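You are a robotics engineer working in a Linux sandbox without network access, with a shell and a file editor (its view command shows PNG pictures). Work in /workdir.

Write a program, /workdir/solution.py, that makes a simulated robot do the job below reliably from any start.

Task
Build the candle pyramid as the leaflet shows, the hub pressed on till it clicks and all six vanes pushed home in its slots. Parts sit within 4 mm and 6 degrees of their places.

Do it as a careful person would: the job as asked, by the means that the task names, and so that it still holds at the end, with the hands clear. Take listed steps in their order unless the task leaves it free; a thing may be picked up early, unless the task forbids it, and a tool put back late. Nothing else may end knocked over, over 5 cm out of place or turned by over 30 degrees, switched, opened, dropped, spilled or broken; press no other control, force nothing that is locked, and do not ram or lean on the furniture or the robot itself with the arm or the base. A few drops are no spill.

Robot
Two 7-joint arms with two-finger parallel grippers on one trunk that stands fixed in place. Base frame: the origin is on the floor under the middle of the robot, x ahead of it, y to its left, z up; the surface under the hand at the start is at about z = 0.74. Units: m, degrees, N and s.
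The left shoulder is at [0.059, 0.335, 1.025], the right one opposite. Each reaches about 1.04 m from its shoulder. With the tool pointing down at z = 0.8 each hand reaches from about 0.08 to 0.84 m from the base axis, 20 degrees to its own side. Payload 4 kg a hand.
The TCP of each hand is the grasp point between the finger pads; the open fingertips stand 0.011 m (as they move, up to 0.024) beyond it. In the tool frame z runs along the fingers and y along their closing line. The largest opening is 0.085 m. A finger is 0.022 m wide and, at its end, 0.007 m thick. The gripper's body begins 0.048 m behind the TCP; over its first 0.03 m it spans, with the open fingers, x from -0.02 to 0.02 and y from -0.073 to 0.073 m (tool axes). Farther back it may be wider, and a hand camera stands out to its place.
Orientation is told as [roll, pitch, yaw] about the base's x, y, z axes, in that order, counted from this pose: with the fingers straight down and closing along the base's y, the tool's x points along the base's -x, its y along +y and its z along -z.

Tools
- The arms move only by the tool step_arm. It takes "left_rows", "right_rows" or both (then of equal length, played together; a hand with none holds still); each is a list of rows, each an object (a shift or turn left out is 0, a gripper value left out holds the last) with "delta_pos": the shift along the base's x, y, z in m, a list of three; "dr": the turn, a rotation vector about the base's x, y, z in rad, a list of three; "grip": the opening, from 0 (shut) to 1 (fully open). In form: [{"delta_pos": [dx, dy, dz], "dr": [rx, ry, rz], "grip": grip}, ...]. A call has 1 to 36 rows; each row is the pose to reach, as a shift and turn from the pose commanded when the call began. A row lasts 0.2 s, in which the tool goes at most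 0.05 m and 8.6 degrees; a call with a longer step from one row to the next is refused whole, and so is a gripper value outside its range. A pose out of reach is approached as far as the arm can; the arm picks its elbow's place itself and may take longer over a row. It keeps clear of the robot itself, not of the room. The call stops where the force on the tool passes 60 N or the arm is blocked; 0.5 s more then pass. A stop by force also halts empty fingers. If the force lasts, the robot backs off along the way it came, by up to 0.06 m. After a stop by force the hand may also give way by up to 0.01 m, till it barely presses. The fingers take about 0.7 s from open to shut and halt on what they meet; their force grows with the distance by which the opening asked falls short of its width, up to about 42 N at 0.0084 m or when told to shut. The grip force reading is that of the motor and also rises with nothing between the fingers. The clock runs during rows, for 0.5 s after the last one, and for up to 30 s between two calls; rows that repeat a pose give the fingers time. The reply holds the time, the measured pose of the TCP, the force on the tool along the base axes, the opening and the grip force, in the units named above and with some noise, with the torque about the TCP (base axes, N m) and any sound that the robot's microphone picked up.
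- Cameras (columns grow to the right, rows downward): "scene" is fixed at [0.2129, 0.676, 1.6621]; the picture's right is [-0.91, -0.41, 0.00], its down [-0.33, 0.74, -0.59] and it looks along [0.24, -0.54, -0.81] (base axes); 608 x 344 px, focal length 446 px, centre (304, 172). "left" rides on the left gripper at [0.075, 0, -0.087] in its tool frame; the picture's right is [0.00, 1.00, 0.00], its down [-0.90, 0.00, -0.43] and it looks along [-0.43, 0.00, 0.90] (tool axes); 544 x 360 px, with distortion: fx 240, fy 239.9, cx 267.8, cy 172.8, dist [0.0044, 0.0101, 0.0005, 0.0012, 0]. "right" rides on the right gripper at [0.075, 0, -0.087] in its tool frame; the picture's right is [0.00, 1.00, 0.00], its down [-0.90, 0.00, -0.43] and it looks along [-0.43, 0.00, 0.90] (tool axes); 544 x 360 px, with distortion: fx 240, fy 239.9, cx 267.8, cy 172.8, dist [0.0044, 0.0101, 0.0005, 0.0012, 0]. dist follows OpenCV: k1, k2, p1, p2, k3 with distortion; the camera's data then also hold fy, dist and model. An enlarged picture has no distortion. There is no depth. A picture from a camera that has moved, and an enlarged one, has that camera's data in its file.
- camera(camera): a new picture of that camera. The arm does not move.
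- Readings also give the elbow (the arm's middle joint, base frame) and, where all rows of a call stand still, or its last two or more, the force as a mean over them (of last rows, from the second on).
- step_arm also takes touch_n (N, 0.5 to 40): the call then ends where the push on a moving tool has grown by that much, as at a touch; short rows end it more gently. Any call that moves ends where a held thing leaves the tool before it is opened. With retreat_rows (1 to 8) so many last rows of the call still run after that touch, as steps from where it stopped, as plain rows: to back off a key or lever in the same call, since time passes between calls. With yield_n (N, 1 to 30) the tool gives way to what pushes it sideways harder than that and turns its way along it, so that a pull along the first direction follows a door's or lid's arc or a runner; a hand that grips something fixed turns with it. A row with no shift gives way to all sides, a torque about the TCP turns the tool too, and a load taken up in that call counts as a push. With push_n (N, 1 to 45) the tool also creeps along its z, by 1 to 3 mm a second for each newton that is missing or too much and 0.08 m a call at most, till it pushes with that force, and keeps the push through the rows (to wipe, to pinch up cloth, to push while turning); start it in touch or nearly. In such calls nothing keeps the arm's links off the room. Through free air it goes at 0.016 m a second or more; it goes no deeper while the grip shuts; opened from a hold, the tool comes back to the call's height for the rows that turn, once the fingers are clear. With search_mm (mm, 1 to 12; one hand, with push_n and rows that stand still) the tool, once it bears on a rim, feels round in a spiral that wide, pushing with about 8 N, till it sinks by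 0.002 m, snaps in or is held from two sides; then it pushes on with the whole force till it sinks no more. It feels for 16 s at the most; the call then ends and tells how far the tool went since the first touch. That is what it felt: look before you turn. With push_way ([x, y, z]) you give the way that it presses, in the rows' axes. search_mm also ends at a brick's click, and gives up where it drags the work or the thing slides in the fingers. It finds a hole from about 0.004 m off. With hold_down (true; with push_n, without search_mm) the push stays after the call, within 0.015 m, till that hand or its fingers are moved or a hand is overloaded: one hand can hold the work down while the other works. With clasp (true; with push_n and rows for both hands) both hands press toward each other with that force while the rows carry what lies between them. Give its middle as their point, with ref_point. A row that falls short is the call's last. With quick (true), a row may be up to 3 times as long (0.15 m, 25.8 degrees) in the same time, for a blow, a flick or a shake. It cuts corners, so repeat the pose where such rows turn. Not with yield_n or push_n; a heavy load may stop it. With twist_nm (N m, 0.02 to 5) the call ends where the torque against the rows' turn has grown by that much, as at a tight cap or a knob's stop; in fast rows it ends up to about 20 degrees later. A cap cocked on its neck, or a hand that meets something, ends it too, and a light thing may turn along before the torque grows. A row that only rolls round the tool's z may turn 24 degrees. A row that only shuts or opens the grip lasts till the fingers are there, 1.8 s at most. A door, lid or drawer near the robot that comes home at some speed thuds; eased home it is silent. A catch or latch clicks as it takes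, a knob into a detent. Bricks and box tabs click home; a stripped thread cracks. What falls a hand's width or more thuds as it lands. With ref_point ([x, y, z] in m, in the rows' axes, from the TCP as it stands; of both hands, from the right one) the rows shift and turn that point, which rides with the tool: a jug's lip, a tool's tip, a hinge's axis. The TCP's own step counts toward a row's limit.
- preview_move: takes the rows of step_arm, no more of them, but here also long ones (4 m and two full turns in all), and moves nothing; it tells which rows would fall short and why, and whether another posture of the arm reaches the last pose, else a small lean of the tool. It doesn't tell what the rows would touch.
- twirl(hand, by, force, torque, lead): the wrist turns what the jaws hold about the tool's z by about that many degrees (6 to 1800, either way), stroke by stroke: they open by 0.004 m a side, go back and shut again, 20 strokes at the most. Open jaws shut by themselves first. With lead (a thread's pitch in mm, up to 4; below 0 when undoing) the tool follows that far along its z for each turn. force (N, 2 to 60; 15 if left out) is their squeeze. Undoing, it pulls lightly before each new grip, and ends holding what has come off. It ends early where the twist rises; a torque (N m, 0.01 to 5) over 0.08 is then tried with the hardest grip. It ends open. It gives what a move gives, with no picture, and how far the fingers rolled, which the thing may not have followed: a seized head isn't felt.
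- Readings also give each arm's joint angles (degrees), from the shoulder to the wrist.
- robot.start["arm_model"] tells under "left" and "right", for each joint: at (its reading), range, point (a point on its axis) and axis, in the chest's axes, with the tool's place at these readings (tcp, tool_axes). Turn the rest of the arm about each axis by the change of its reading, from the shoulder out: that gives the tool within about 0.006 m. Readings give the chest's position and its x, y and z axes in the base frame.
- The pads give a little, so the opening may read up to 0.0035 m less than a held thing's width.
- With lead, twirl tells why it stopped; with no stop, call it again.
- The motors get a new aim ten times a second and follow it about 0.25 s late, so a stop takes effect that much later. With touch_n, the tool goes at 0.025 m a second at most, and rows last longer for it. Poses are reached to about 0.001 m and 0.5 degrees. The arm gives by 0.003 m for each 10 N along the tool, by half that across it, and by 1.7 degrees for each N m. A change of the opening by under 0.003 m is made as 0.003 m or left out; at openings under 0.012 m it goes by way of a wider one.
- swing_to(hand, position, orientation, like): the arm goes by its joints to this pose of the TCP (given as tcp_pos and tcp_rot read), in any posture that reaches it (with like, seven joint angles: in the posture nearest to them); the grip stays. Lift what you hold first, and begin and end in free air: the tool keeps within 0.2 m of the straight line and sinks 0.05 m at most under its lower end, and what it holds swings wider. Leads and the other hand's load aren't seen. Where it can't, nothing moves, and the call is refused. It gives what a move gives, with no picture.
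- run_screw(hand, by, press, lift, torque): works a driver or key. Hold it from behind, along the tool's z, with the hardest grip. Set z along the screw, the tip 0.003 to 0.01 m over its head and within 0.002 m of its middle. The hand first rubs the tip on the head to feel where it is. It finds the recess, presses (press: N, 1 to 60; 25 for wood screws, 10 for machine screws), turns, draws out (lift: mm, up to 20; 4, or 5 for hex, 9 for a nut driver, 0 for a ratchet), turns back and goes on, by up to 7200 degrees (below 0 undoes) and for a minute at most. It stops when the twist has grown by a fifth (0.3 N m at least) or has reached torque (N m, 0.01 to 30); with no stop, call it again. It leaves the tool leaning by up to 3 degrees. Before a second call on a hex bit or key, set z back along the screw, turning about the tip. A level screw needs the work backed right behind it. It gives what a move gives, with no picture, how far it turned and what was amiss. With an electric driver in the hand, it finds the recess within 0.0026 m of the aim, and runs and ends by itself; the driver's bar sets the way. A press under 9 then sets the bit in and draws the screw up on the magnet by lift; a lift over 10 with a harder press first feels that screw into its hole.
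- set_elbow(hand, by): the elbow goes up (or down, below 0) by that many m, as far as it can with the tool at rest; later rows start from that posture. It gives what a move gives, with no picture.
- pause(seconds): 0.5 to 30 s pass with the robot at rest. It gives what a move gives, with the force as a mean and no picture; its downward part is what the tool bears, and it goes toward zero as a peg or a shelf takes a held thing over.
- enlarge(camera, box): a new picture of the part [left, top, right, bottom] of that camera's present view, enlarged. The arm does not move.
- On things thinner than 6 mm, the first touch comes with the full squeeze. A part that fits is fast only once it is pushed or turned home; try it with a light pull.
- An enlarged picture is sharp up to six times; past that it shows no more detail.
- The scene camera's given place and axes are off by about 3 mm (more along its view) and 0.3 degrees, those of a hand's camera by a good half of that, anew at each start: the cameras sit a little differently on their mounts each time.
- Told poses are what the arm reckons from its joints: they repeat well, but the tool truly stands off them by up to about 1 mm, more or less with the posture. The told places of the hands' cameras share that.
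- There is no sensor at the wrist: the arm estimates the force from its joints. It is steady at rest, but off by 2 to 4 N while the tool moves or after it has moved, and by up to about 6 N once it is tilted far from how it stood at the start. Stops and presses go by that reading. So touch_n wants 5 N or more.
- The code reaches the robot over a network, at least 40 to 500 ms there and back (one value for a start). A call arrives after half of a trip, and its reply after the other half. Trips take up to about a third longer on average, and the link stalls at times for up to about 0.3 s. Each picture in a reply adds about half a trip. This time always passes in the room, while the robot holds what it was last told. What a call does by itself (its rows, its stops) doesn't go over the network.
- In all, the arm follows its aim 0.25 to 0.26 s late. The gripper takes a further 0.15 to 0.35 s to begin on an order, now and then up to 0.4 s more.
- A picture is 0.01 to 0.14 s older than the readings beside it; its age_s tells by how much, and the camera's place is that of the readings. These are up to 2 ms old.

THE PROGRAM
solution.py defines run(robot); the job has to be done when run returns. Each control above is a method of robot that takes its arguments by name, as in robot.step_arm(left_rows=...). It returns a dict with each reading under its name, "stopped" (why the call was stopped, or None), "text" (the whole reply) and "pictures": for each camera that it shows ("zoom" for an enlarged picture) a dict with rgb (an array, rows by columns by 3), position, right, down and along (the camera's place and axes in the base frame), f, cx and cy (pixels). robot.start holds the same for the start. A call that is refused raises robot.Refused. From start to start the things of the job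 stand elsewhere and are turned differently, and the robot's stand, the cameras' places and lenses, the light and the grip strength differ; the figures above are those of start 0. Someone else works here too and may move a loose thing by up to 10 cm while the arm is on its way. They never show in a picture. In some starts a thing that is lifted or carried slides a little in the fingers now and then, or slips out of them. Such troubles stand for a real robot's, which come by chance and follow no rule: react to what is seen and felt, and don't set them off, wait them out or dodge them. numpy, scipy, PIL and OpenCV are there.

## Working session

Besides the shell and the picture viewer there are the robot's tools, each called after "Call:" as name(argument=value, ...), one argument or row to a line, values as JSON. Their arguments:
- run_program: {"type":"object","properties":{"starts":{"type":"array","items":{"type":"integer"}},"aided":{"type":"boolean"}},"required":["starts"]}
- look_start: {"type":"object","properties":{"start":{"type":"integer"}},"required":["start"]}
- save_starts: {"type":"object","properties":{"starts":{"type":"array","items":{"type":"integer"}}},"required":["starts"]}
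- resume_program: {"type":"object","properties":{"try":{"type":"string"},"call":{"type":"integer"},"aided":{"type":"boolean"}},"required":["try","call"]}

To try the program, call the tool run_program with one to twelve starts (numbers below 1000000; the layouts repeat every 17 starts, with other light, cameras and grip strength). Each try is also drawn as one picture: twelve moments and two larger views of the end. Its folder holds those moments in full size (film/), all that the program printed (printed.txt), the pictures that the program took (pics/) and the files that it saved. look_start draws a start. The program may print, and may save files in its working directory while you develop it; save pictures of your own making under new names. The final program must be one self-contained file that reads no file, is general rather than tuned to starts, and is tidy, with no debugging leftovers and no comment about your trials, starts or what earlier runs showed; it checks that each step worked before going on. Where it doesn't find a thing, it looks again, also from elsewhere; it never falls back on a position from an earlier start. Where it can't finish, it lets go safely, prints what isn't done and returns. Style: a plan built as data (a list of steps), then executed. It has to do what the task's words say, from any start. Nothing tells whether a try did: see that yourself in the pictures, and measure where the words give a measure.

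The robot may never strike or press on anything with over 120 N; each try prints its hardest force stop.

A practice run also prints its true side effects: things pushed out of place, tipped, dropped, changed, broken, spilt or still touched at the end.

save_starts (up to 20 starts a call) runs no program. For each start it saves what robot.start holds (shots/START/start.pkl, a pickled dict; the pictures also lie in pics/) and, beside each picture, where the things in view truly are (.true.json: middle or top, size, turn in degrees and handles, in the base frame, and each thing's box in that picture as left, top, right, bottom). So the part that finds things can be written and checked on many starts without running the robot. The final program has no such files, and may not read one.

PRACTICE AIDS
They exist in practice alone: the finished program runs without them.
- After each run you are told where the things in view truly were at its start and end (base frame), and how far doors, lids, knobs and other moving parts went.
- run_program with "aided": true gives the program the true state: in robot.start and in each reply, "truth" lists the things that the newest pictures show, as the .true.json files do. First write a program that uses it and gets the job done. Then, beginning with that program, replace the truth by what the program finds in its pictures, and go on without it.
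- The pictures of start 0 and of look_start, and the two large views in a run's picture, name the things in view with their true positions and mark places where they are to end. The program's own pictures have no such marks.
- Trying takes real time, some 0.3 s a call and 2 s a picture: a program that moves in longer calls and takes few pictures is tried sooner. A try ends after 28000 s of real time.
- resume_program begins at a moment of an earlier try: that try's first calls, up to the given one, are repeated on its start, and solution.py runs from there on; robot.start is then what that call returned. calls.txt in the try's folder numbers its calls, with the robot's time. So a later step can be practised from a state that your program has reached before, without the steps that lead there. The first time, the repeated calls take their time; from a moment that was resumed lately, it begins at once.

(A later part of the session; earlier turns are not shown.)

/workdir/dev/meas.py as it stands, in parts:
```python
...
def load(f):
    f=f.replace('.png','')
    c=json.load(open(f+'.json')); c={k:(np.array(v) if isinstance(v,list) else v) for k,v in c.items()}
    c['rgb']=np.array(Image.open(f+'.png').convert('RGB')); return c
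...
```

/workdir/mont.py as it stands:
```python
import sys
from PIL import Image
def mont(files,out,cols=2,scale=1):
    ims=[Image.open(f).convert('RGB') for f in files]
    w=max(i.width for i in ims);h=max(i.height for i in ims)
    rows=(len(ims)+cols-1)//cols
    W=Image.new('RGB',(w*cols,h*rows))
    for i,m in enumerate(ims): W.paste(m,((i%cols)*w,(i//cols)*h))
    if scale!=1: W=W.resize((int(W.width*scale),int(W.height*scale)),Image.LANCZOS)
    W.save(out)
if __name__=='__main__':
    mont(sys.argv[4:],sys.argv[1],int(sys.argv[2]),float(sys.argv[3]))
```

```bash
cd /workdir && ls runs/044_start93/pics | grep png | tr '\n' ' ' | head -c 3000; echo; ls runs/044_start93/film; awk '{printf "%s:%s:%s ", $1,int($2),substr($4,1,2)}' runs/044_start93/calls.txt | cut -c1-3600 | tail -c 2800; cat src/s4_search.py
```

```text
000_left.png 000_right.png 000_scene.png 009_zoom.png 012_zoom.png 014_zoom.png 017_zoom.png 022_zoom.png 025_zoom.png 027_zoom.png 030_zoom.png 034_zoom.png 036_zoom.png 039_zoom.png 041_zoom.png 045_zoom.png 048_zoom.png 050_zoom.png 053_zoom.png 057_zoom.png 061_zoom.png 067_zoom.png 075_zoom.png 078_zoom.png 087_zoom.png 090_zoom.png 093_zoom.png 096_zoom.png 099_zoom.png 105_zoom.png 114_zoom.png 121_zoom.png 125_zoom.png 129_zoom.png 132_zoom.png 134_zoom.png 138_zoom.png 143_zoom.png 148_zoom.png 161_zoom.png 163_zoom.png 167_zoom.png 169_zoom.png 172_zoom.png 175_zoom.png 179_zoom.png 184_zoom.png 196_zoom.png 199_zoom.png 201_zoom.png 203_zoom.png 207_zoom.png 210_zoom.png 217_zoom.png 219_zoom.png 221_zoom.png 223_zoom.png 227_zoom.png 229_zoom.png 231_zoom.png 234_zoom.png 238_zoom.png 240_zoom.png 242_zoom.png 244_zoom.png 248_zoom.png 251_zoom.png 253_zoom.png 255_zoom.png 258_zoom.png 260_zoom.png 265_zoom.png 268_zoom.png 270_zoom.png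 272_zoom.png 277_zoom.png 279_zoom.png 281_zoom.png 283_zoom.png 287_zoom.png 289_zoom.png 291_zoom.png 294_zoom.png 298_zoom.png 300_zoom.png 302_zoom.png 304_zoom.png 308_zoom.png 310_zoom.png 312_zoom.png 315_zoom.png 318_zoom.png 320_zoom.png 322_zoom.png 324_zoom.png 327_zoom.png 331_zoom.png 336_zoom.png 338_zoom.png 341_zoom.png 343_zoom.png 347_zoom.png 349_zoom.png 351_zoom.png 353_zoom.png 357_zoom.png 359_zoom.png 361_zoom.png 365_zoom.png 370_zoom.png 372_zoom.png 374_zoom.png 376_zoom.png 379_zoom.png 381_zoom.png 384_zoom.png 386_zoom.png 388_zoom.png 390_zoom.png 394_zoom.png 396_zoom.png 398_zoom.png 400_zoom.png 404_zoom.png 407_zoom.png 409_zoom.png 411_zoom.png 415_zoom.png 417_zoom.png 419_zoom.png 421_zoom.png 425_zoom.png 427_zoom.png 429_zoom.png 431_zoom.png 435_zoom.png 437_zoom.png 439_zoom.png 441_zoom.png 443_zoom.png 446_zoom.png 454_zoom.png 456_zoom.png 458_zoom.png 460_zoom.png 464_zoom.png 466_zoom.png 468_zoom.png 470_zoom.png 
00_0s.png
01_22s.png
02_70s.png
03_101s.png
04_152s.png
05_215s.png
06_299s.png
07_373s.png
08_515s.png
09_637s.png
10_836s.png
11_919s.png
st 87:205:st 88:210:st 89:214:st 90:214:en 91:217:st 92:218:st 93:219:st 94:220:st 95:222:st 96:223:st 97:223:en 98:225:st 99:226:st 100:227:en 101:232:st 102:233:st 103:236:st 104:236:en 105:239:st 106:239:en 107:243:st 108:243:en 109:248:st 110:252:st 111:252:en 112:262:st 113:267:st 114:268:st 115:268:en 116:270:st 117:272:st 118:274:st 119:276:st 120:276:en 121:283:st 122:287:st 123:289:st 124:291:st 125:292:st 126:294:st 127:298:st 128:302:st 129:303:st 130:306:st 131:306:en 132:309:st 133:309:en 134:315:st 135:316:st 136:317:en 137:321:st 138:321:en 139:330:st 140:330:st 141:331:en 142:335:st 143:335:en 144:350:st 145:353:st 146:353:en 147:355:st 148:357:st 149:359:st 150:361:st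 151:361:en 152:366:st 153:369:st 154:370:st 155:372:st 156:373:st 157:378:st 158:380:st 159:383:sw 160:385:st 161:387:st 162:388:en 163:392:st 164:392:en 165:398:st 166:398:en 167:403:st 168:403:en 169:412:st 170:413:st 171:414:en 172:419:st 173:422:st 174:422:en 175:427:st 176:430:st 177:432:st 178:433:st 179:435:st 180:436:en 181:438:st 182:438:en 183:442:st 184:442:en 185:444:st 186:444:en 187:448:st 188:449:st 189:452:st 190:452:en 191:455:st 192:455:en 193:458:st 194:458:en 195:460:st 196:460:en 197:465:st 198:466:st 199:467:st 200:468:en 201:470:st 202:471:en 203:474:st 204:475:en 205:476:st 206:477:en 207:481:st 208:482:st 209:483:st 210:484:en 211:486:st 212:486:en 213:489:st 214:489:en 215:491:st 216:491:en 217:495:st 218:498:st 219:498:en 220:503:st 221:503:en 222:509:st 223:514:st 224:515:st 225:515:en 226:520:st 227:525:st 228:525:en 229:533:st 230:533:en 231:538:st 232:538:en 233:545:st 234:546:st 235:549:st 236:549:en 237:551:st 238:552:en 239:555:st 240:555:en 241:558:st 242:558:en 243:562:st 244:563:st 245:566:st 246:566:en 247:568:st 248:568:en 249:572:st 250:572:en 251:574:st 252:574:en 253:578:st 254:579:st 255:581:st 256:581:en 257:583:st 258:584:en 259:588:st 260:588:en 261:590:st 262:590:en 263:594:st 264:595:st 265:597:st 266:597:en 267:599:st 268:599:en 269:602:st 270:603:en 271:605:st 272:605:en 273:609:st 274:612:st 275:612:en 276:616:st 277:617:en 278:622:st 279:622:en 280:627:st 281:627:en 282:635:st 283:636:st 284:636:en 285:641:st 286:642:st 287:643:en 288:649:st 289:661:sw 290:662:st 291:665:st 292:665:en 293:667:st 294:667:en 295:671:st 296:671:en 297:674:st 298:674:en 299:678:st 300:679:st 301:682:st 302:682:en 303:685:st 304:685:en 305:687:st 306:687:en 307:690:st 308:690:en 309:695:st 310:696:st 311:698:st 312:698:en 313:701:st 314:701:en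 315:705:st 316:705:en 317:710:st 318:714:st 319:715:en 320:720:st 321:722:st 322:723:st 323:725:st 324:725:en 325:727:st 326:728:en 327:731:st 328:731:en 329:733:st 330:733:en 331:738:st 332:742:st 333:742:en 334:745:st 335:745:en 336:750:st 337:751:en 338:755:st 339:755:en 340:759:st 341:759:en 342:


# ---------------------------------------------------------------- finding by colour

# Mean and spread of hue (from yellow toward red), chroma and log brightness, once the table is a standard green.
TABLE_GREEN = np.array([123.0, 143.0, 101.0])
COLOURS = {
    "table": ((-23.5, 0.34, 4.95), (4.5, 0.045, 0.28)),
    "wood": ((40.5, 0.44, 4.55), (4.5, 0.07, 0.36)),
    "paper": ((0.0, 0.05, 5.45), (60.0, 0.06, 0.2)),
    "red": ((79.0, 0.88, 4.3), (4.5, 0.18, 0.4)),
    "wax": ((18.0, 1.0, 5.0), (4.0, 0.22, 0.4)),
    "brass": ((16.0, 0.75, 5.0), (7.0, 0.35, 0.45)),
    "beech": ((27.0, 0.55, 5.0), (4.0, 0.16, 0.37)),
    "maple": ((24.0, 0.48, 5.1), (4.0, 0.12, 0.35)),
    "veneer": ((17.0, 0.28, 5.15), (5.5, 0.16, 0.4)),
    "straw": ((14.0, 0.8, 5.2), (3.5, 0.13, 0.3)),
    "leaf": ((-25.5, 0.87, 5.05), (5.0, 0.14, 0.35)),
    "fir": ((-42.0, 0.62, 4.55), (4.0, 0.13, 0.3)),
}
RIM = 0.008


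class Room:
    """The light and the table's place, as the first wide views show them."""

    def __init__(self, views):
        self.gains = {side: white_balance([view for view in views if view.side == side]) for side in ("left", "right")}
        spots = np.array([[(x / 100, y / 100, TABLE) for y in range(-85, 86)] for x in range(10, 70)])
        green = sum(sample(evidence(view, self, ["table"], ())[0], view.project(spots)[0] + 1) for view in views).clip(-1, 1)
        width = round(TABLE_SIZE[1] * 100)
        near, side = max(itertools.product(range(30), range(spots.shape[1] - width)),
                         key=lambda corner: green[corner[0]:, corner[1]:corner[1] + width].sum())
        self.corner, self.overhang = spots[near, side, :2] - 0.005, 0.0

    def on_table(self, points, margin=0.0):
        offsets = points[..., :2] - self.corner
        return np.all((offsets > margin) & (offsets < TABLE_SIZE - margin), axis=-1)

    def in_bounds(self, points):
        """Which points are inside the table's pale rim, or beyond its near edge no farther than a part may overhang."""
        beyond = points[..., 0] < self.corner[0] - RIM
        return self.on_table(points + beyond[..., None] * [self.overhang, 0, 0], RIM)


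def white_balance(views):
    """The gains that turn the greener half of what these views show at the table's place into the standard green."""
    spots, colours = np.array([(x / 100, y / 100, TABLE) for x in range(28, 85) for y in range(-60, 61)]), [np.zeros((0, 3))]
    for view in views:
        pixels, depth = view.project(spots)
        u, v = pixels[(depth > 0) & np.all((pixels > 0) & (pixels < view.size), axis=1)].astype(int).T
        colours.append(cv2.blur(view.rgb, (3, 3))[v, u])
    colours = np.concatenate(colours)
    colours = colours[colours[:, 1] > 45]
    if len(colours) < 100:
        raise Trouble("the table is not to be seen")
    greenness = np.log(colours + 10) @ [-1, 2, -1]
    return TABLE_GREEN / np.median(colours[greenness > np.percentile(greenness, [10, 85]).mean()], axis=0)


def covered(view, things):
    """The pixels that the hands and the things take up, apart from the dark faces that parts may lie on."""
    mask = np.zeros(view.rgb.shape[:2], np.uint8)
    for thing in [*view.hands, *things]:
        for solid in thing.shape.solids:
            pixels, depth = view.project(carry(thing.pose, solid.corners))
            if solid.colour not in ("wood", "fir") and (depth > 0.01).sum() > 2:
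                cv2.fillConvexPoly(mask, cv2.convexHull(np.rint(pixels[depth > 0.01]).astype(np.int32)), 1)
    return cv2.dilate(mask, np.ones((5, 5), np.uint8)) > 0


def evidence(view, room, colours, things):
    """Per colour a map from -1 (something else) over 0 (hidden, or a known thing) to 1, framed by zeros."""
    rgb = np.ascontiguousarray(cv2.GaussianBlur(view.rgb, (0, 0), 0.7).transpose(2, 0, 1))
    logs, clipped = np.log(rgb * np.float32(room.gains[view.side])[:, None, None] + 10), rgb >= 248
    telling = 1 - clipped.mean(axis=0, dtype=np.float32)

    def likelihood(colour):
        """A channel at its limit may truly be brighter, and is taken to be as bright as suits the colour."""
        hue, chroma, _ = COLOURS[colour][0]
        tint = np.float32([[[np.sin(np.radians(hue))]], [[0]], [[-np.cos(np.radians(hue))]]]) * chroma
        red, green, blue = np.where(clipped, (logs - tint).max(axis=0) + tint, logs)
        features = np.degrees(np.arctan2(red - green, green - blue)), np.hypot(red - green, green - blue), green
        return sum(-0.5 * ((feature - mean) / spread) ** 2 - float(np.log(spread)) * telling
                   for feature, mean, spread in zip(features, *COLOURS[colour]))

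    ground = {name: likelihood(name) for name in ("table", "wood")}
    seen, maps = ~covered(view, things), []
    for colour in colours:
        rival = np.max([value for name, value in ground.items() if name != colour], axis=0).clip(-4.0)
        maps.append(np.pad(np.clip((likelihood(colour) - rival) / 2, -1, 1) * seen, 1))
    return np.maximum(maps, np.max(maps, axis=0).clip(None, 0)).astype(np.float32)


class Pattern:
    """The coloured surface of one or more shapes, as a few weighted points."""

    def __init__(self, members, rng):
        found = [(shape.surface(min(0.008, shape.reach / 14)), pose) for shape, pose in members]
        points = np.concatenate([carry(pose, part[0]) for part, pose in found])
        normals = np.concatenate([part[1] @ pose[:3, :3].T for part, pose in found])
        colours = np.concatenate([part[2] for part, _ in found])
        self.colours = [name for name in COLOURS if np.sum(colours == name) > 12]
        groups = [rng.permutation(np.flatnonzero(colours == name))[:200 // len(self.colours)] for name in self.colours]
        chosen = np.concatenate(groups)
        self.points, self.normals = points[chosen].astype(np.float32), normals[chosen].astype(np.float32)
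        self.colour = np.repeat(np.arange(len(groups)), [len(group) for group in groups])

    def scores(self, poses, views, maps, every=1):
        """For each pose how much of the views bears it out, above all in its weakest colour."""
        points, normals, colour = self.points[::every], self.normals[::every], self.colour[::every]
        weights, total = np.eye(len(self.colours), dtype=np.float32)[colour], 0.0
        for view, table in zip(views, maps):
            seen = (inverse(view.camera) @ poses).astype(np.float32)
            place = [seen[:, k, :3] @ points.T + seen[:, k, 3:] for k in range(3)]
            depth = np.maximum(place[2], 0.05)
            area = -sum(place[k] * (seen[:, k, :3] @ normals.T) for k in range(3)) / depth ** 3
            u, v = (np.clip(flat / depth * float(view.f) + float(centre) + 1.5, 0, size + 1).astype(np.int32)
                    for flat, centre, size in zip(place, view.centre, view.size))
            total = total + (table[colour, v, u] * area.clip(0)) @ weights * (view.camera[2, 3] - TABLE) ** 2
        total = total / weights.sum(axis=0)
        return 2 * (total.min(axis=1) + total.mean(axis=1))


def spins(vectors):
    poses = np.tile(np.eye(4), (len(vectors), 1, 1))
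    poses[:, :3, :3] = Rotation.from_rotvec(vectors).as_matrix()
    return poses


def levels(things):
    """The heights at which a loose part may lie: on the table, on a tray or the base, or on the turntable."""
    return [TABLE, TRAY_TOP] + [thing.pose[2, 3] + DISC_TOP * MM for thing in things if thing.kind == "turntable" and thing.built]


def search(kind, views, room, known, load=(), least=0.3):
    """Poses at which the colours of the views suggest a thing of this kind with its load, best first."""
    rng, shape, loose = np.random.default_rng(len(views)), SHAPES[kind], kind in RESTS
    pattern = Pattern([(LEAFLET_MARGIN if kind == "leaflet" else shape, np.eye(4)), *load], rng)
    lifts = np.array(levels(known)) - TABLE
    maps = [evidence(view, room, pattern.colours, known) for view in views]
    for view, table in zip(views, maps) if loose else ():
        pixels = np.argwhere(table.max(axis=0) > 0)
        table[(slice(None), *pixels[~room.in_bounds(view.on_level(pixels[:, ::-1] - 1, TABLE))].T)] = 0

    def settled(poses, lift):
        lowest = (poses[:, 2, :3] @ shape.corners.T).min(axis=1) + poses[:, 2, 3]
        poses[:, 2, 3] += TABLE + np.clip(lift(lowest - TABLE), 0, (lifts[-1] + MM) * loose) - lowest
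        return poses

    # Each guess puts a point of the pattern on the ray of a pixel that has its colour.
    guesses = []
    for view, table in zip(views, maps):
        for colour in range(len(pattern.colours)):
            pixels = np.argwhere(table[colour] > 0.5)[:, ::-1] - 1
            count = min(len(pixels), 5000 // len(views) // len(pattern.colours))
            if count:
                tilts, yaws, rolls = np.radians(rng.choice(RESTS.get(kind, (0,)), count)), *rng.uniform(0, 7, (2, count))
                rolls = np.sign(tilts)[:, None] * [np.pi / 2, 0, 0] if kind == "vane" else rolls[:, None] * UP
                poses = spins(yaws[:, None] * UP) @ spins(tilts[:, None] * [0, 1, 0]) @ spins(rolls)
                poses = settled(poses, lambda height: rng.choice(lifts, len(height)))
                anchors = pattern.points[rng.choice(np.flatnonzero(pattern.colour == colour), count)]
                anchors = (poses[:, :3, :3] @ anchors[..., None])[..., 0] + poses[:, :3, 3]
                poses[:, :3, 3] += view.on_level(pixels[rng.choice(len(pixels), count)], anchors[:, 2:]) - anchors
                guesses.append(poses[room.on_table(poses[:, :3, 3], -room.overhang)])
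    if not sum(len(poses) for poses in guesses):
        return []
    poses = np.concatenate(guesses)
    poses = poses[np.argsort(-pattern.scores(poses, views, maps, every=4))[:32]]

    # Each of the best guesses then climbs by itself.
    for size in np.geomspace(1.0, 0.08, 16):
        draws = rng.normal(size=(len(poses), 10, 6)) * size * (np.arange(10) > 0)[:, None]
        draws = (draws * (rng.random(draws.shape) < 0.6)).reshape(-1, 6)
        children = np.repeat(poses, 10, axis=0)
        middles = children[:, :3, :3] @ shape.middle + children[:, :3, 3]
        children = spins(draws[:, 3:] * [0.2 * loose, 0.2 * loose, 0.35]) @ children
        children[:, :3, 3] = middles - children[:, :3, :3] @ shape.middle + draws[:, :3] * min(0.25 * shape.reach, 0.03)
        children = settled(children, lambda height: height)
        scores = (pattern.scores(children, views, maps) * room.on_table(middles)).reshape(-1, 10)
        poses, scores = children[10 * np.arange(len(poses)) + scores.argmax(axis=1)], scores.max(axis=1)
        if size < 0.4:
            order = np.argsort(-scores)[:16]
            poses, scores = poses[order], scores[order]
    note("score", kind, "%.2f" % scores[0])
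    return list(poses[scores > max(least, 0.7 * scores[0])])


def standing(pose, shape, level):
    """The pose raised or lowered till its lowest point is at that level."""
    return moved(pose, UP * (level - carry(pose, shape.corners)[:, 2].min()))


def fit_turned(kind, pose, views, loose, others, reach):
    """A fit that also tries all turns of a part with sockets or slots, and takes the nearest of those alike."""
    match = fit(SHAPES[kind], pose, views, loose(pose), others, reach)
    if kind not in TURNS:
        return match
    marks, period = TURNS[kind]
    tries = [match.pose @ turn("z", yaw) for yaw in np.arange(-period / 2, period / 2, 7.5)]
    best = max((fit(marks, pose, views, freedom([0.3] * 3, [0.1, 0.1, 3], pose), others, 0.003) for pose in tries),
               key=lambda match: match.quality * min(match.count, 60))
    return fit(SHAPES[kind], best.pose, views, freedom([0.5] * 3, [0.5] * 3, best.pose), others, 0.002)


def heart_of(shape):
    """The middle of a shape's coloured surface."""
    points, _, colours = shape.surface(shape.reach / 8)
    return points[np.isin(colours, list(COLOURS))].mean(axis=0)


def identify(kind, guesses, views, others):
    """The best edge fit of a loose part near the guessed poses, in any of the ways it can rest."""
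    shape, heart = SHAPES[kind], heart_of(SHAPES[kind])

    def loose(pose):
        return freedom([3] * 3, [5] * 3, pose @ shift(*heart))

    tries = []
    for pose in guesses:
        if all(angle(pose[:3, 2], other[:3, 2]) > 8 or length(pose[:3, 3] - other[:3, 3]) > 0.005 for other in tries):
            tries.append(pose)
    tries, place = tries[:5], carry(guesses[0], heart)
    sight = sum(unit(view.camera[:3, 3] - place) for view in views)
    for tilt, level in itertools.product(RESTS[kind], levels(others)) if shape.reach < 0.05 else ():
        for yaw in range(0, 360, 20 if tilt else 360):
            pose = standing(turn("z", yaw) @ turn("y", tilt), shape, level)
            offset = place - carry(pose, heart)
            if abs(offset[2]) < 0.012:
                tries.append(moved(pose, offset - sight * offset[2] / sight[2]))
    best = max((fit(shape, pose, views, loose(pose), others, 0.008) for pose in tries), key=lambda match: match.quality)
    return fit_turned(kind, best.pose, views, loose, others, 0.005)
```

```bash
cd /workdir && P=runs/044_start93/pics; python3 mont.py pics/m.png 5 0.42 $(for n in 090 093 096 099 105 114 121 125 129 132 134 138 143 148 161 163 167 169 172 175 179 184 196 199 201; do echo $P/${n}_zoom.png; done); python3 -c "
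from PIL import Image; print(Image.open('pics/m.png').size)"
```

```text
(1142, 751)
```

View /workdir/pics/m.png

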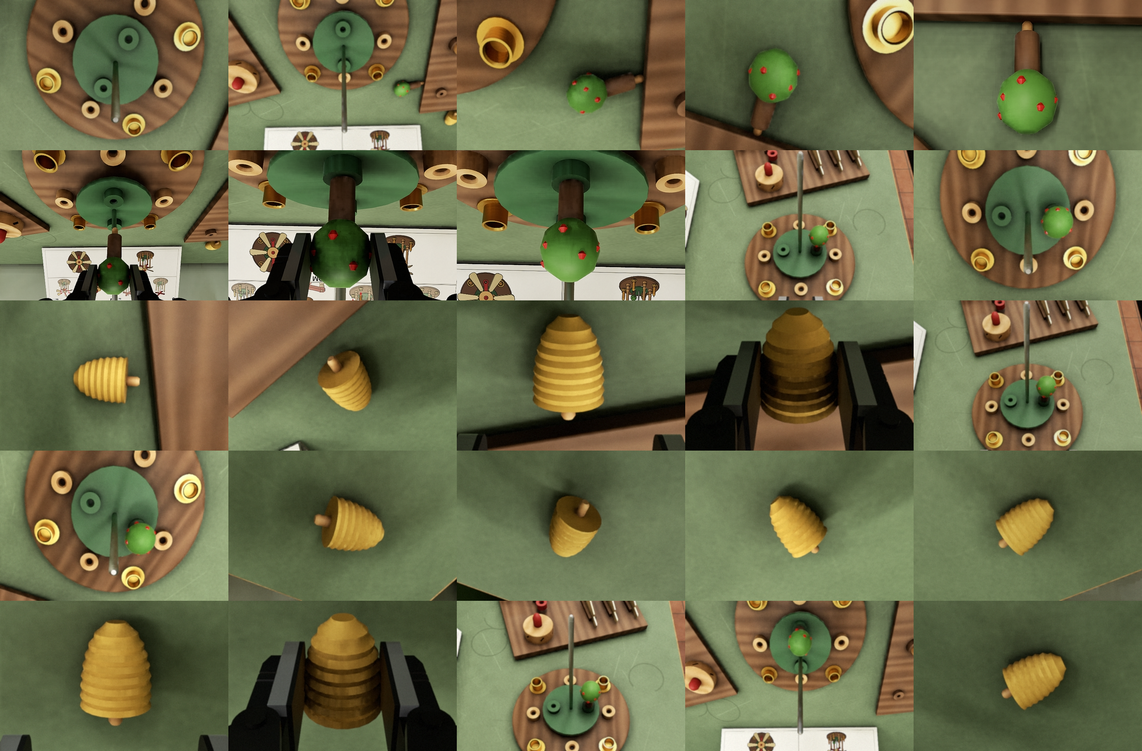

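```bash
cd /workdir && P=runs/044_start93/pics; python3 - <<'E'
import json,glob,numpy as np
np.set_printoptions(precision=2,suppress=True)
for n in '134 143 148 167 169 172 175 179 184 201 203 207 210 217 219 221 223 227 229 231 234 238 240 242 244 248 251 253 255 258 260'.split():
    d=json.load(open(f'runs/044_start93/pics/{n}_zoom.json'))
    p=np.array(d['position']);a=np.array(d['along'])
    c=np.array([272-d['cx'],180-d['cy']])/d['f']; ray=a+c[0]*np.array(d['right'])+c[1]*np.array(d['down'])
    print(n,p,a,'aim',p+ray*(0.755-p[2])/ray[2],'f%.0f'%d['f'])
E
python3 mont.py pics/m.png 5 0.42 $(for n in 203 207 210 217 219 221 223 227 229 231 234 238 240 242 244 248 251 253 255 258 260 265 268 270 272; do echo $P/${n}_zoom.png; done)
```

```text
134 [0.69 0.23 0.94] [-0.    0.51 -0.86] aim [0.69 0.27 0.76] f643
143 [0.78 0.27 0.92] [-0.47  0.01 -0.88] aim [0.69 0.27 0.76] f1088
148 [0.77 0.27 0.89] [-0.48  0.01 -0.88] aim [0.67 0.27 0.76] f820
167 [0.41 0.5  0.91] [-0.39  0.67 -0.63] aim [0.37 0.58 0.76] f706
169 [0.45 0.64 0.92] [-0.67 -0.38 -0.64] aim [0.37 0.59 0.76] f678
172 [0.27 0.64 0.91] [ 0.67 -0.38 -0.64] aim [0.36 0.59 0.76] f658
175 [0.29 0.46 0.97] [ 0.39  0.67 -0.63] aim [0.36 0.59 0.76] f870
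179 [0.28 0.57 0.92] [ 0.48  0.08 -0.87] aim [0.36 0.59 0.76] f1088
184 [0.28 0.57 0.89] [ 0.5   0.08 -0.86] aim [0.39 0.59 0.76] f820
201 [0.72 0.34 0.91] [ 0.67  0.38 -0.64] aim [0.81 0.39 0.76] f690
203 [0.76 0.49 0.91] [ 0.16 -0.29 -0.94] aim [0.81 0.39 0.76] f648
207 [0.72 0.34 0.91] [ 0.29  0.17 -0.94] aim [0.82 0.39 0.76] f684
210 [0.56 0.54 0.92] [ 0.61 -0.35 -0.71] aim [0.82 0.4  0.76] f989
217 [0.5  0.49 1.23] [ 0.01  0.07 -1.  ] aim [0.5  0.54 0.76] f240
219 [0.51 0.2  1.22] [-0.   -0.04 -1.  ] aim [0.5  0.2  0.76] f240
221 [0.52 0.28 1.2 ] [ 0.34  0.18 -0.92] aim [0.69 0.38 0.76] f240
223 [0.3  0.21 1.22] [ 0.39  0.08 -0.92] aim [0.51 0.26 0.76] f240
227 [ 0.48 -0.51  1.22] [ 0.   -0.03 -1.  ] aim [ 0.48 -0.53  0.76] f240
229 [ 0.48 -0.16  1.22] [-0.02 -0.08 -1.  ] aim [ 0.47 -0.21  0.76] f240
231 [ 0.55 -0.24  1.2 ] [ 0.3  -0.22 -0.93] aim [ 0.71 -0.36  0.76] f240
234 [ 0.31 -0.23  1.22] [ 0.37  0.01 -0.93] aim [ 0.51 -0.22  0.76] f240
238 [0.42 0.56 1.22] [-0.05  0.1  -0.99] aim [0.39 0.62 0.76] f240
240 [0.52 0.23 1.22] [ 0.   -0.13 -0.99] aim [0.51 0.19 0.76] f240
242 [0.48 0.26 1.21] [ 0.42  0.15 -0.9 ] aim [0.71 0.35 0.76] f240
244 [0.34 0.16 1.21] [ 0.29  0.04 -0.96] aim [0.5  0.18 0.76] f240
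248 [ 0.43 -0.52  1.24] [-0.03 -0.06 -1.  ] aim [ 0.42 -0.57  0.76] f240
251 [ 0.42 -0.2   1.23] [ 0.    0.01 -1.  ] aim [ 0.43 -0.21  0.76] f240
253 [ 0.54 -0.17  1.19] [ 0.16 -0.16 -0.97] aim [ 0.62 -0.25  0.76] f240
255 [ 0.27 -0.15  1.21] [ 0.33 -0.12 -0.94] aim [ 0.45 -0.21  0.76] f240
258 [0.49 0.2  1.14] [-0.   -0.33 -0.94] aim [ 0.5  -0.09  0.76] f549
260 [ 0.31 -0.    1.15] [ 0.77  0.   -0.64] aim [0.56 0.   0.76] f571
```

View /workdir/pics/m.png

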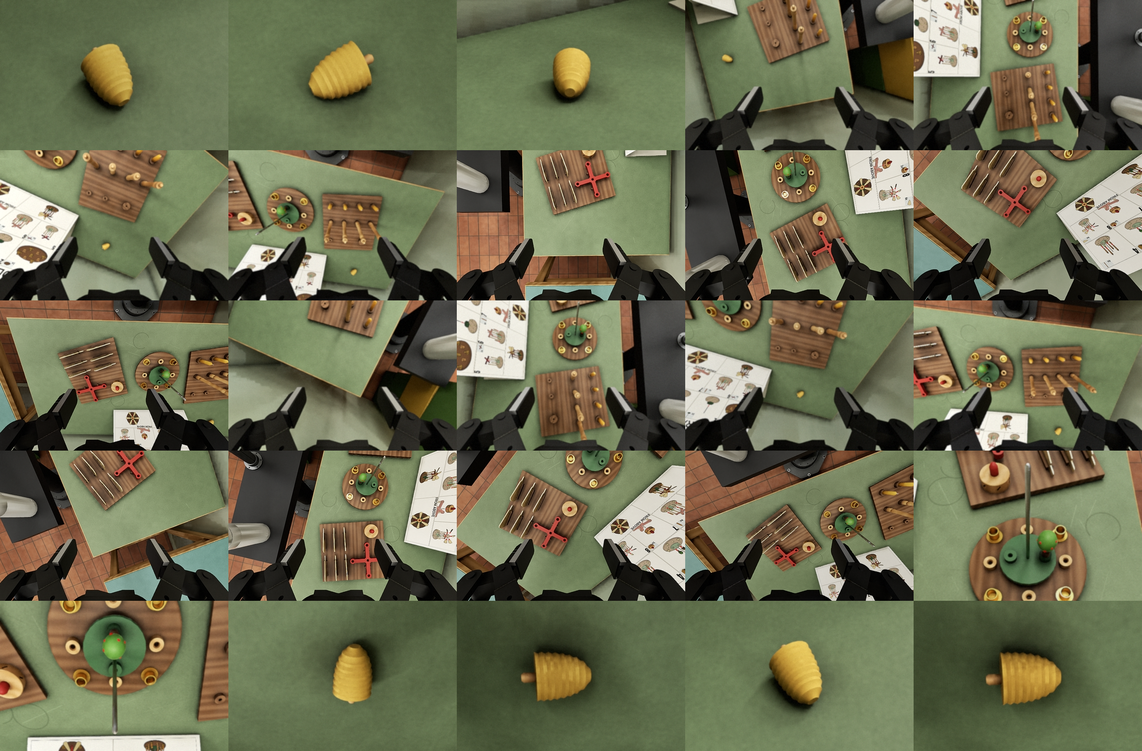

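```bash
cd /workdir && cat src/s3_fit.py; cat dev/lost.py dev/st.py; grep -n -A8 '"skep"' src/s2_shapes.py | head -40
```

```text
# ---------------------------------------------------------------- measuring by edges

MOUNTING = [1.5, 1.5, 2.5], [0.2, 0.2, 0.2]
POSTURE_ERROR = 0.5 * MM


class Thing:
    """Something on the table: its kind, its pose, what carries it, and whether it has been built in."""

    def __init__(self, kind, pose, shape=None, host=None):
        self.kind, self.pose, self.shape, self.host = kind, pose, shape or SHAPES[kind], host
        self.built, self.sure, self.origin = False, True, None

    def middle(self):
        return carry(self.pose, self.shape.middle)

    def corners(self):
        return carry(self.pose, self.shape.corners)


def camera_pose(picture):
    axes = np.column_stack([picture[name] for name in ("right", "down", "along")])
    return moved(np.eye(4), picture["position"], Rotation.from_matrix(axes).as_rotvec())


def hidden(points, eye, things):
    """Which of the points lie behind one of the things."""
    behind, sight = np.zeros(len(points), bool), unit(points - eye)
    for thing in things:
        offset = thing.middle() - eye
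        near = ~behind & (offset @ offset - (sight @ offset) ** 2 < thing.shape.reach ** 2)
        if near.any():
            back, skin = inverse(thing.pose), 4e-4 * (thing.kind == "hand")
            behind[near] = thing.shape.hides(carry(back, points[near] - sight[near] * 0.002), carry(back, eye), skin)
    return behind


class View:
    """An enlarged picture together with the camera that took it and the hands as they stood."""

    def __init__(self, picture, side, correction, hands):
        self.told = camera_pose(picture)
        self.camera = self.told @ correction
        self.f, self.centre = picture["f"], np.array([picture["cx"], picture["cy"]]) - 0.5
        self.rgb = np.asarray(picture["rgb"], np.uint8)
        self.size = np.array(self.rgb.shape[1::-1])
        self.side, self.hands = side, hands

    def project(self, points):
        """The pixels and the depths of points of the base frame."""
        local = (points - self.camera[:3, 3]) @ self.camera[:3, :3]
        depth = np.maximum(local[..., 2], 1e-3)
        return self.centre + self.f * local[..., :2] / depth[..., None], depth

    def on_level(self, pixels, z):
        """Where the rays of the pixels meet a level."""
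        rays = np.c_[(pixels - self.centre) / self.f, np.ones(len(pixels))] @ self.camera[:3, :3].T
        return self.camera[:3, 3] + rays * ((z - self.camera[2, 3]) / np.minimum(rays[:, 2:], -1e-3))

    def contains(self, pixels, border):
        return np.all((pixels >= border) & (pixels <= self.size - 1 - border), axis=-1)


def sample(image, pixels):
    flat = pixels.reshape(-1, pixels.shape[-2], 2).astype(np.float32)
    values = cv2.remap(image, flat, None, cv2.INTER_LINEAR, borderMode=cv2.BORDER_REPLICATE)
    return values.reshape(pixels.shape[:-1] + image.shape[2:])


class Scan:
    """The edge strengths that a view shows across the edges of a shape, within some reach of them."""

    STEPS = 16

    def __init__(self, view, shape, pose, others, reach):
        eye = carry(inverse(pose), view.camera[:3, 3])
        pixel = length(eye - shape.middle) / view.f
        local, tangents = shape.edges(eye, max(5 * pixel, shape.reach / 45))
        points, tangents = carry(pose, local), tangents @ pose[:3, :3].T
        pixels, depth = view.project(points)
        along = view.project(points + 1e-4 * tangents)[0] - pixels
        keep = view.contains(pixels, 3) & (np.linalg.norm(along, axis=1) * depth / view.f > 2e-5)
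        keep[keep] = ~hidden(points[keep], view.camera[:3, 3], [*view.hands, *others])
        self.points, self.pixels, depth, along = points[keep], pixels[keep], depth[keep], unit(along[keep])
        self.across = along[:, ::-1] * [-1, 1]
        flat = (self.pixels - view.centre) / view.f
        self.normals = np.c_[self.across, -np.sum(self.across * flat, axis=1)] @ view.camera[:3, :3].T
        stride = np.maximum(reach / self.STEPS * view.f / depth, 0.4)
        self.step = stride * depth / view.f
        self.strength = np.zeros((len(depth), 2 * self.STEPS + 1), np.float32)
        if len(depth):
            blur = max(0.8, 0.6 * float(np.median(stride)))
            image = cv2.GaussianBlur(np.log(view.rgb.astype(np.float32) + 25), (0, 0), blur)
            offsets = np.arange(-self.STEPS, self.STEPS + 1) * stride[:, None]
            line = self.pixels[:, None] + offsets[..., None] * self.across[:, None]
            half = (blur * self.across)[:, None]
            change = sum(sample(image, line + k * along[:, None] + half) - sample(image, line + k * along[:, None] - half)
                         for k in (-2, 0, 2)) / 3
            grey = change.mean(axis=2, keepdims=True)
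            self.strength = np.sqrt(grey[..., 0] ** 2 + 4 * np.mean((change - grey) ** 2, axis=2))
            self.strength *= view.contains(line, 1)

    def peaks(self):
        """For each step of each line the offset of the edge that is there, and its worth from 0 to 1."""
        before, here, after = self.strength[:, :-2], self.strength[:, 1:-1], self.strength[:, 2:]
        fine = 0.5 * (before - after) / np.minimum(before - 2 * here + after, -1e-9)
        offsets = (np.arange(1 - self.STEPS, self.STEPS) + np.clip(fine, -0.5, 0.5)) * self.step[:, None]
        worth = np.maximum(here - 0.025, 0)
        return offsets, np.where((here >= before) & (here > after), worth / (worth + 0.08), 0)


class Match:
    """The result of a fit: the pose, the share of its edges that were seen, and how sure it is."""

    def __init__(self, pose, quality, count, covariance):
        self.pose, self.quality, self.count, self.covariance = pose, quality, count, covariance


def freedom(shifts, turns, frame=np.eye(4)):
    """How a pose may err: by shifts (mm) along and turns (degrees) about the axes of a frame.

    The columns are the twists about the base's origin for one standard deviation of each.
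    """
    axes, origin = frame[:3, :3], frame[:3, 3]
    sliding = np.r_[axes * np.array(shifts) * MM, np.zeros((3, 3))]
    turning = np.r_[np.cross(origin, axes.T).T, axes] * np.radians(turns)
    return np.c_[sliding, turning]


def twisted(pose, twist, centre):
    """The pose after a twist about the base's origin, carried out about a point near the thing."""
    return shift(*(centre + twist[:3] + np.cross(twist[3:], centre))) @ spin(twist[3:]) @ shift(*-centre) @ pose


def best_guess(scans, slopes, rng):
    """The errors, in standard deviations, that put the most edges of a model on edges of the pictures."""
    offsets, worth = (np.concatenate(part) for part in zip(*(scan.peaks() for scan in scans)))
    step = np.concatenate([scan.step for scan in scans])
    chosen = rng.permutation(len(step))[:260]
    offsets, worth, step, slopes = offsets[chosen], worth[chosen], step[chosen], slopes[chosen]
    grid = np.arange(-4 * Scan.STEPS, 4 * Scan.STEPS + 1) / 2
    apart = (grid[None, :, None] - (offsets / step[:, None])[:, None]).astype(np.float32) ** 2
    rows, tries = np.arange(len(step)), rng.normal(size=(900, slopes.shape[1])) * 1.3
    for width in (2.5, 1.8, 1.3, 1.0, 0.7):
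        table = np.max(worth[:, None].astype(np.float32) * np.exp(-apart / (2 * width ** 2)), axis=2)
        index = np.clip(np.rint(2 * (tries @ slopes.T) / step + 4 * Scan.STEPS), 0, len(grid) - 1).astype(int)
        score = table[rows, index].mean(axis=1) - 0.002 * np.sum(tries ** 2, axis=1)
        elite = tries[np.argsort(-score)[:40]]
        spread = elite[rng.integers(40, size=600)] - elite[rng.integers(40, size=600)]
        tries = np.r_[elite, elite[rng.integers(12, size=600)] + 0.5 * spread]
    return elite[0]


def edge_equations(scans, slopes, error, width):
    """The distance from each model edge to its likeliest picture edge, with a weight."""
    offsets, worth = (np.concatenate(part) for part in zip(*(scan.peaks() for scan in scans)))
    step = np.concatenate([scan.step for scan in scans])
    width = np.maximum(width, 1.5 * step)
    misses = offsets - (slopes @ error)[:, None]
    likely = worth / (1 + (misses / width[:, None]) ** 2) ** 2
    rows, best = np.arange(len(step)), likely.argmax(axis=1)
    return misses[rows, best], likely[rows, best], width


def fit(shape, pose, views, loose, others=(), reach=0.005):
    """Fits the edges of a shape to the views, starting at a pose that may err as `loose` says.

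    Among several views each may be off a little by itself, as the arm's posture makes it.
    """
    count, start, centre = loose.shape[1], pose, carry(pose, shape.middle)
    own = np.split(np.eye(3 * len(views)) * POSTURE_ERROR * (len(views) > 1), len(views))
    total, rng = np.zeros(count + 3 * len(views)), np.random.default_rng(0)
    for stage, span in enumerate([reach] * (reach > 0.0035) + [min(reach, 0.003), 0.0012]):
        scans = [Scan(view, shape, moved(pose, off @ total[count:]), others, span) for view, off in zip(views, own)]
        slopes = np.concatenate([np.c_[np.c_[scan.normals, np.cross(scan.points, scan.normals)] @ loose, scan.normals @ off]
                                 for scan, off in zip(scans, own)])
        if len(slopes) < 15:
            return Match(start, 0.0, len(slopes), loose @ loose.T)
        error = np.zeros_like(total)
        if stage == 0:
            error[:count] = best_guess(scans, slopes[:, :count], rng)
        for width in span * np.array([0.25, 0.25, 0.18, 0.18, 0.14, 0.14]):
            misses, weights, widths = edge_equations(scans, slopes, error, width)
            trust = weights / widths ** 2 * min(1.0, 60 / len(slopes))
            information = slopes.T @ (slopes * trust[:, None]) + np.eye(len(total))
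            error += np.linalg.solve(information, slopes.T @ (trust * misses) - (total + error))
        total += error
        pose = twisted(start, loose @ total[:count], centre)
    covariance = loose @ np.linalg.inv(information)[:count, :count] @ loose.T
    return Match(pose, float(np.mean(np.minimum(weights / 0.5, 1))), len(slopes), covariance)


def mounting_errors(base, views):
    """The base's pose and each camera's error on its mount, from views of the base per hand."""
    errors = {side: np.eye(4) for side in views}
    for reach in (0.007, 0.003):
        information, pull = np.eye(6 + 6 * len(views)), np.zeros(6 + 6 * len(views))
        standing = freedom([5, 5, 1], [0.1, 0.1, 2], base)
        for k, side in enumerate(views):
            own = slice(6 + 6 * k, 12 + 6 * k)
            so_far = np.concatenate(between(np.eye(4), errors[side]))
            pull[own] = -so_far / np.diag(freedom(*MOUNTING))
            for view in views[side]:
                view.camera = view.told @ errors[side]
                match = fit(SHAPES["base"], base, [view], freedom([2.5] * 3, [0.6, 0.6, 1], base), reach=reach)
                if match.quality > 0.3:
                    by, rotation = between(base, match.pose)
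                    slopes = np.zeros((6, len(pull)))
                    slopes[:, :6] = standing
                    slopes[:, own] = -freedom(*MOUNTING, view.camera)
                    posture = freedom([0.3] * 3, [0.03] * 3, view.camera)
                    trust = slopes.T @ np.linalg.inv(match.covariance + posture @ posture.T)
                    information += trust @ slopes
                    pull += trust @ np.r_[by - np.cross(rotation, base[:3, 3]), rotation]
        solution = np.linalg.solve(information, pull).reshape(-1, 6)
        base = twisted(base, standing @ solution[0], base[:3, 3])
        for side, error in zip(views, solution[1:]):
            errors[side] = errors[side] @ moved(np.eye(4), *np.split(freedom(*MOUNTING) @ error, 2))
    for side in views:
        for view in views[side]:
            view.camera = view.told @ errors[side]
    return base, errors
"""lost.py RUN CALL KIND: redo the search for a lost part in the overview that ended at CALL"""
from ov import *
import lib
def overview_at(run,call):
    d='/workdir/runs/'+run; Z=zooms(d); V=[]
    n=min(k for k in (int(f.split('_')[-1][:-4]) for f in glob.glob(d+'/state_*.pkl')) if k>=call)
    m=max(k for k in (int(f.split('_')[-1][:-4]) for f in glob.glob(d+'/state_*.pkl')) if k<call)
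    st=pickle.load(open(f'{d}/state_{m}.pkl','rb'))
    things=[Thing(t['kind'],t['pose']) for t in st['things']]
    for t,x in zip(things,st['things']): t.host,t.built,t.sure=None if x['host'] is None else things[x['host']],x['built'],x['sure']
    calls={int(l.split()[0].rstrip(':.')):l for l in open(d+'/calls.txt')}
    for c in Z:
        if m<c<=call:
            j=json.load(open(Z[c][:-3]+'json')); j['rgb']=np.array(Image.open(Z[c]).convert('RGB')); side='left' if j['position'][1]>0 else 'right'
            v=pview(j,corr=st['arms'][side=='right']['camera_error']); v.side=side; v.n=c; V.append(v)
    room=Room.__new__(Room); room.__dict__=st['room']
    return V,things,room
if __name__=='__main__':
    run,call,kind=sys.argv[1],int(sys.argv[2]),sys.argv[3]; V,things,room=overview_at(run,call); lib.note=print
    r=search(kind,V,room,things,least=-9); print(len(V),len(r),[carry(p,SHAPES[kind].middle).round(3) for p in r[:1]])
    cols=Pattern([(SHAPES[kind],np.eye(4))],np.random.default_rng(0)).colours; ims=[]
    for v in V:
        e=evidence(v,room,cols,things).max(0)[1:-1,1:-1]; im=v.rgb.copy(); im[e>0.3]=(255,0,255); im[e==0]//=2; ims.append(im)
    k=len(V)//2
    save([v.rgb for v in V[k:]]+ims[k:],'/workdir/pics/m.png',len(V)-k)
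"""helpers: load a saved state into a Builder without a robot; top view drawing"""
import sys,glob,os,pickle
_src=''.join(open(f).read() for f in sorted(glob.glob('/workdir/src/s*.py')))+"\nRESUME=None\nSTOP_AT=None\nSKIP=True\n"+open('/workdir/dev/wrap.py').read()
open('/tmp/st_src.py','w').write(_src); exec(compile(_src,'/tmp/st_src.py','exec'))
from meas import save
VERB=[0]
def note(*a):
    if VERB[0]: print(*a)
class _R:
    class Refused(Exception): pass
def state(run,n=None,pat=None):
    d='/workdir/runs/'+run
    if pat:
        import re
        l=[l for l in open(d+'/log.txt') if pat in l][0]; n=min(k for k in (int(f.split('_')[-1][:-4]) for f in glob.glob(d+'/state_*.pkl')) if k>=int(re.match(r'\[(\d+)',l)[1]))
    st=pickle.load(open(f'{d}/state_{n}.pkl','rb')); r=_R(); r.start=st['start']; b=Builder(r); _restore(b,st); return b
PAL=dict(wood=(120,80,50),brass=(200,170,60),beech=(220,180,120),fir=(30,110,70),steel=(200,200,210),leaf=(70,170,40),bark=(80,40,20),straw=(230,200,90),wax=(250,210,60),red=(200,40,40),maple=(240,210,170),veneer=(250,240,210),paper=(250,250,250))
def top(b,spheres=None,box=(0.15,0.95,-0.72,0.72),res=0.002,label=''):
    im=np.full((int((box[1]-box[0])/res),int((box[3]-box[2])/res),3),(125,145,105),np.uint8)
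    px=lambda p:np.c_[(box[3]-p[:,1])/res,(box[1]-p[:,0])/res]
    S=[(carry(t.pose,s.corners),s.colour) for t in b.things for s in t.shape.solids]
    for c,col in sorted(S,key=lambda x:x[0][:,2].max()): cv2.fillConvexPoly(im,cv2.convexHull(np.rint(px(c)).astype(np.int32)),PAL.get(col,(0,0,0)))
    if spheres is not None:
        for s in spheres: cv2.circle(im,tuple(np.rint(px(s[None])[0]).astype(int)),int(s[3]/res),(0,0,255),1)
    cv2.putText(im,label,(4,16),0,0.55,(0,0,0),2); return im
49:    "skep": Shape(
50-        [Lathe("straw", [(PEG + 4.375 * (k + half), radius * share) for k, radius in enumerate(SKEP_COILS)
51-                         for half, share in ((0, 1), (0.5, 0.92))][:-2] + [(39.6, 8.8), (44, 4)]),
52-         Lathe("peg", [(0, 2), (1.5, 3), (PEG, 3)])]),
53-    "post": Shape([Lathe("beech", POST_END + [(POST_LENGTH - z, r) for z, r in POST_END[::-1]])]),
54-    "candle": Shape([Lathe("wax", [(0, 5.9), (2, 7.05), (62, 7.05), (70, 2)], smooth=(62,))]),
55-    "cross": Shape(
56-        [block("red", (-59, 59), (-8, 8), (0, CROSS_TOP), turn("z", yaw)) for yaw in (0, 90)]
57-        + [Lathe("red", [(0, 15), (CROSS_TOP, 15)], bores=[(CROSS_TOP, 6), (0, 6)])]
--
95:RESTS = {"turntable": (0, 18, 36, 105), "tree": (0, 55, 78, 100), "skep": (0, 98), "post": (0, 90), "candle": (0, 90),
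96-         "cross": (0,), "hub": (0, 90, 135), "vane": (0, ON_EDGE)}
97-
98-# Round parts whose sockets or slots show how they are turned, and after how many degrees these repeat.
99-TURNS = {kind: (Shape(SHAPES[kind].solids, SHAPES[kind].marks, plain=2), period)
100-         for kind, period in (("turntable", 180), ("hub", 60))}
101-
102-
103-# ---------------------------------------------------------------- the hand, in the tool's frame
```

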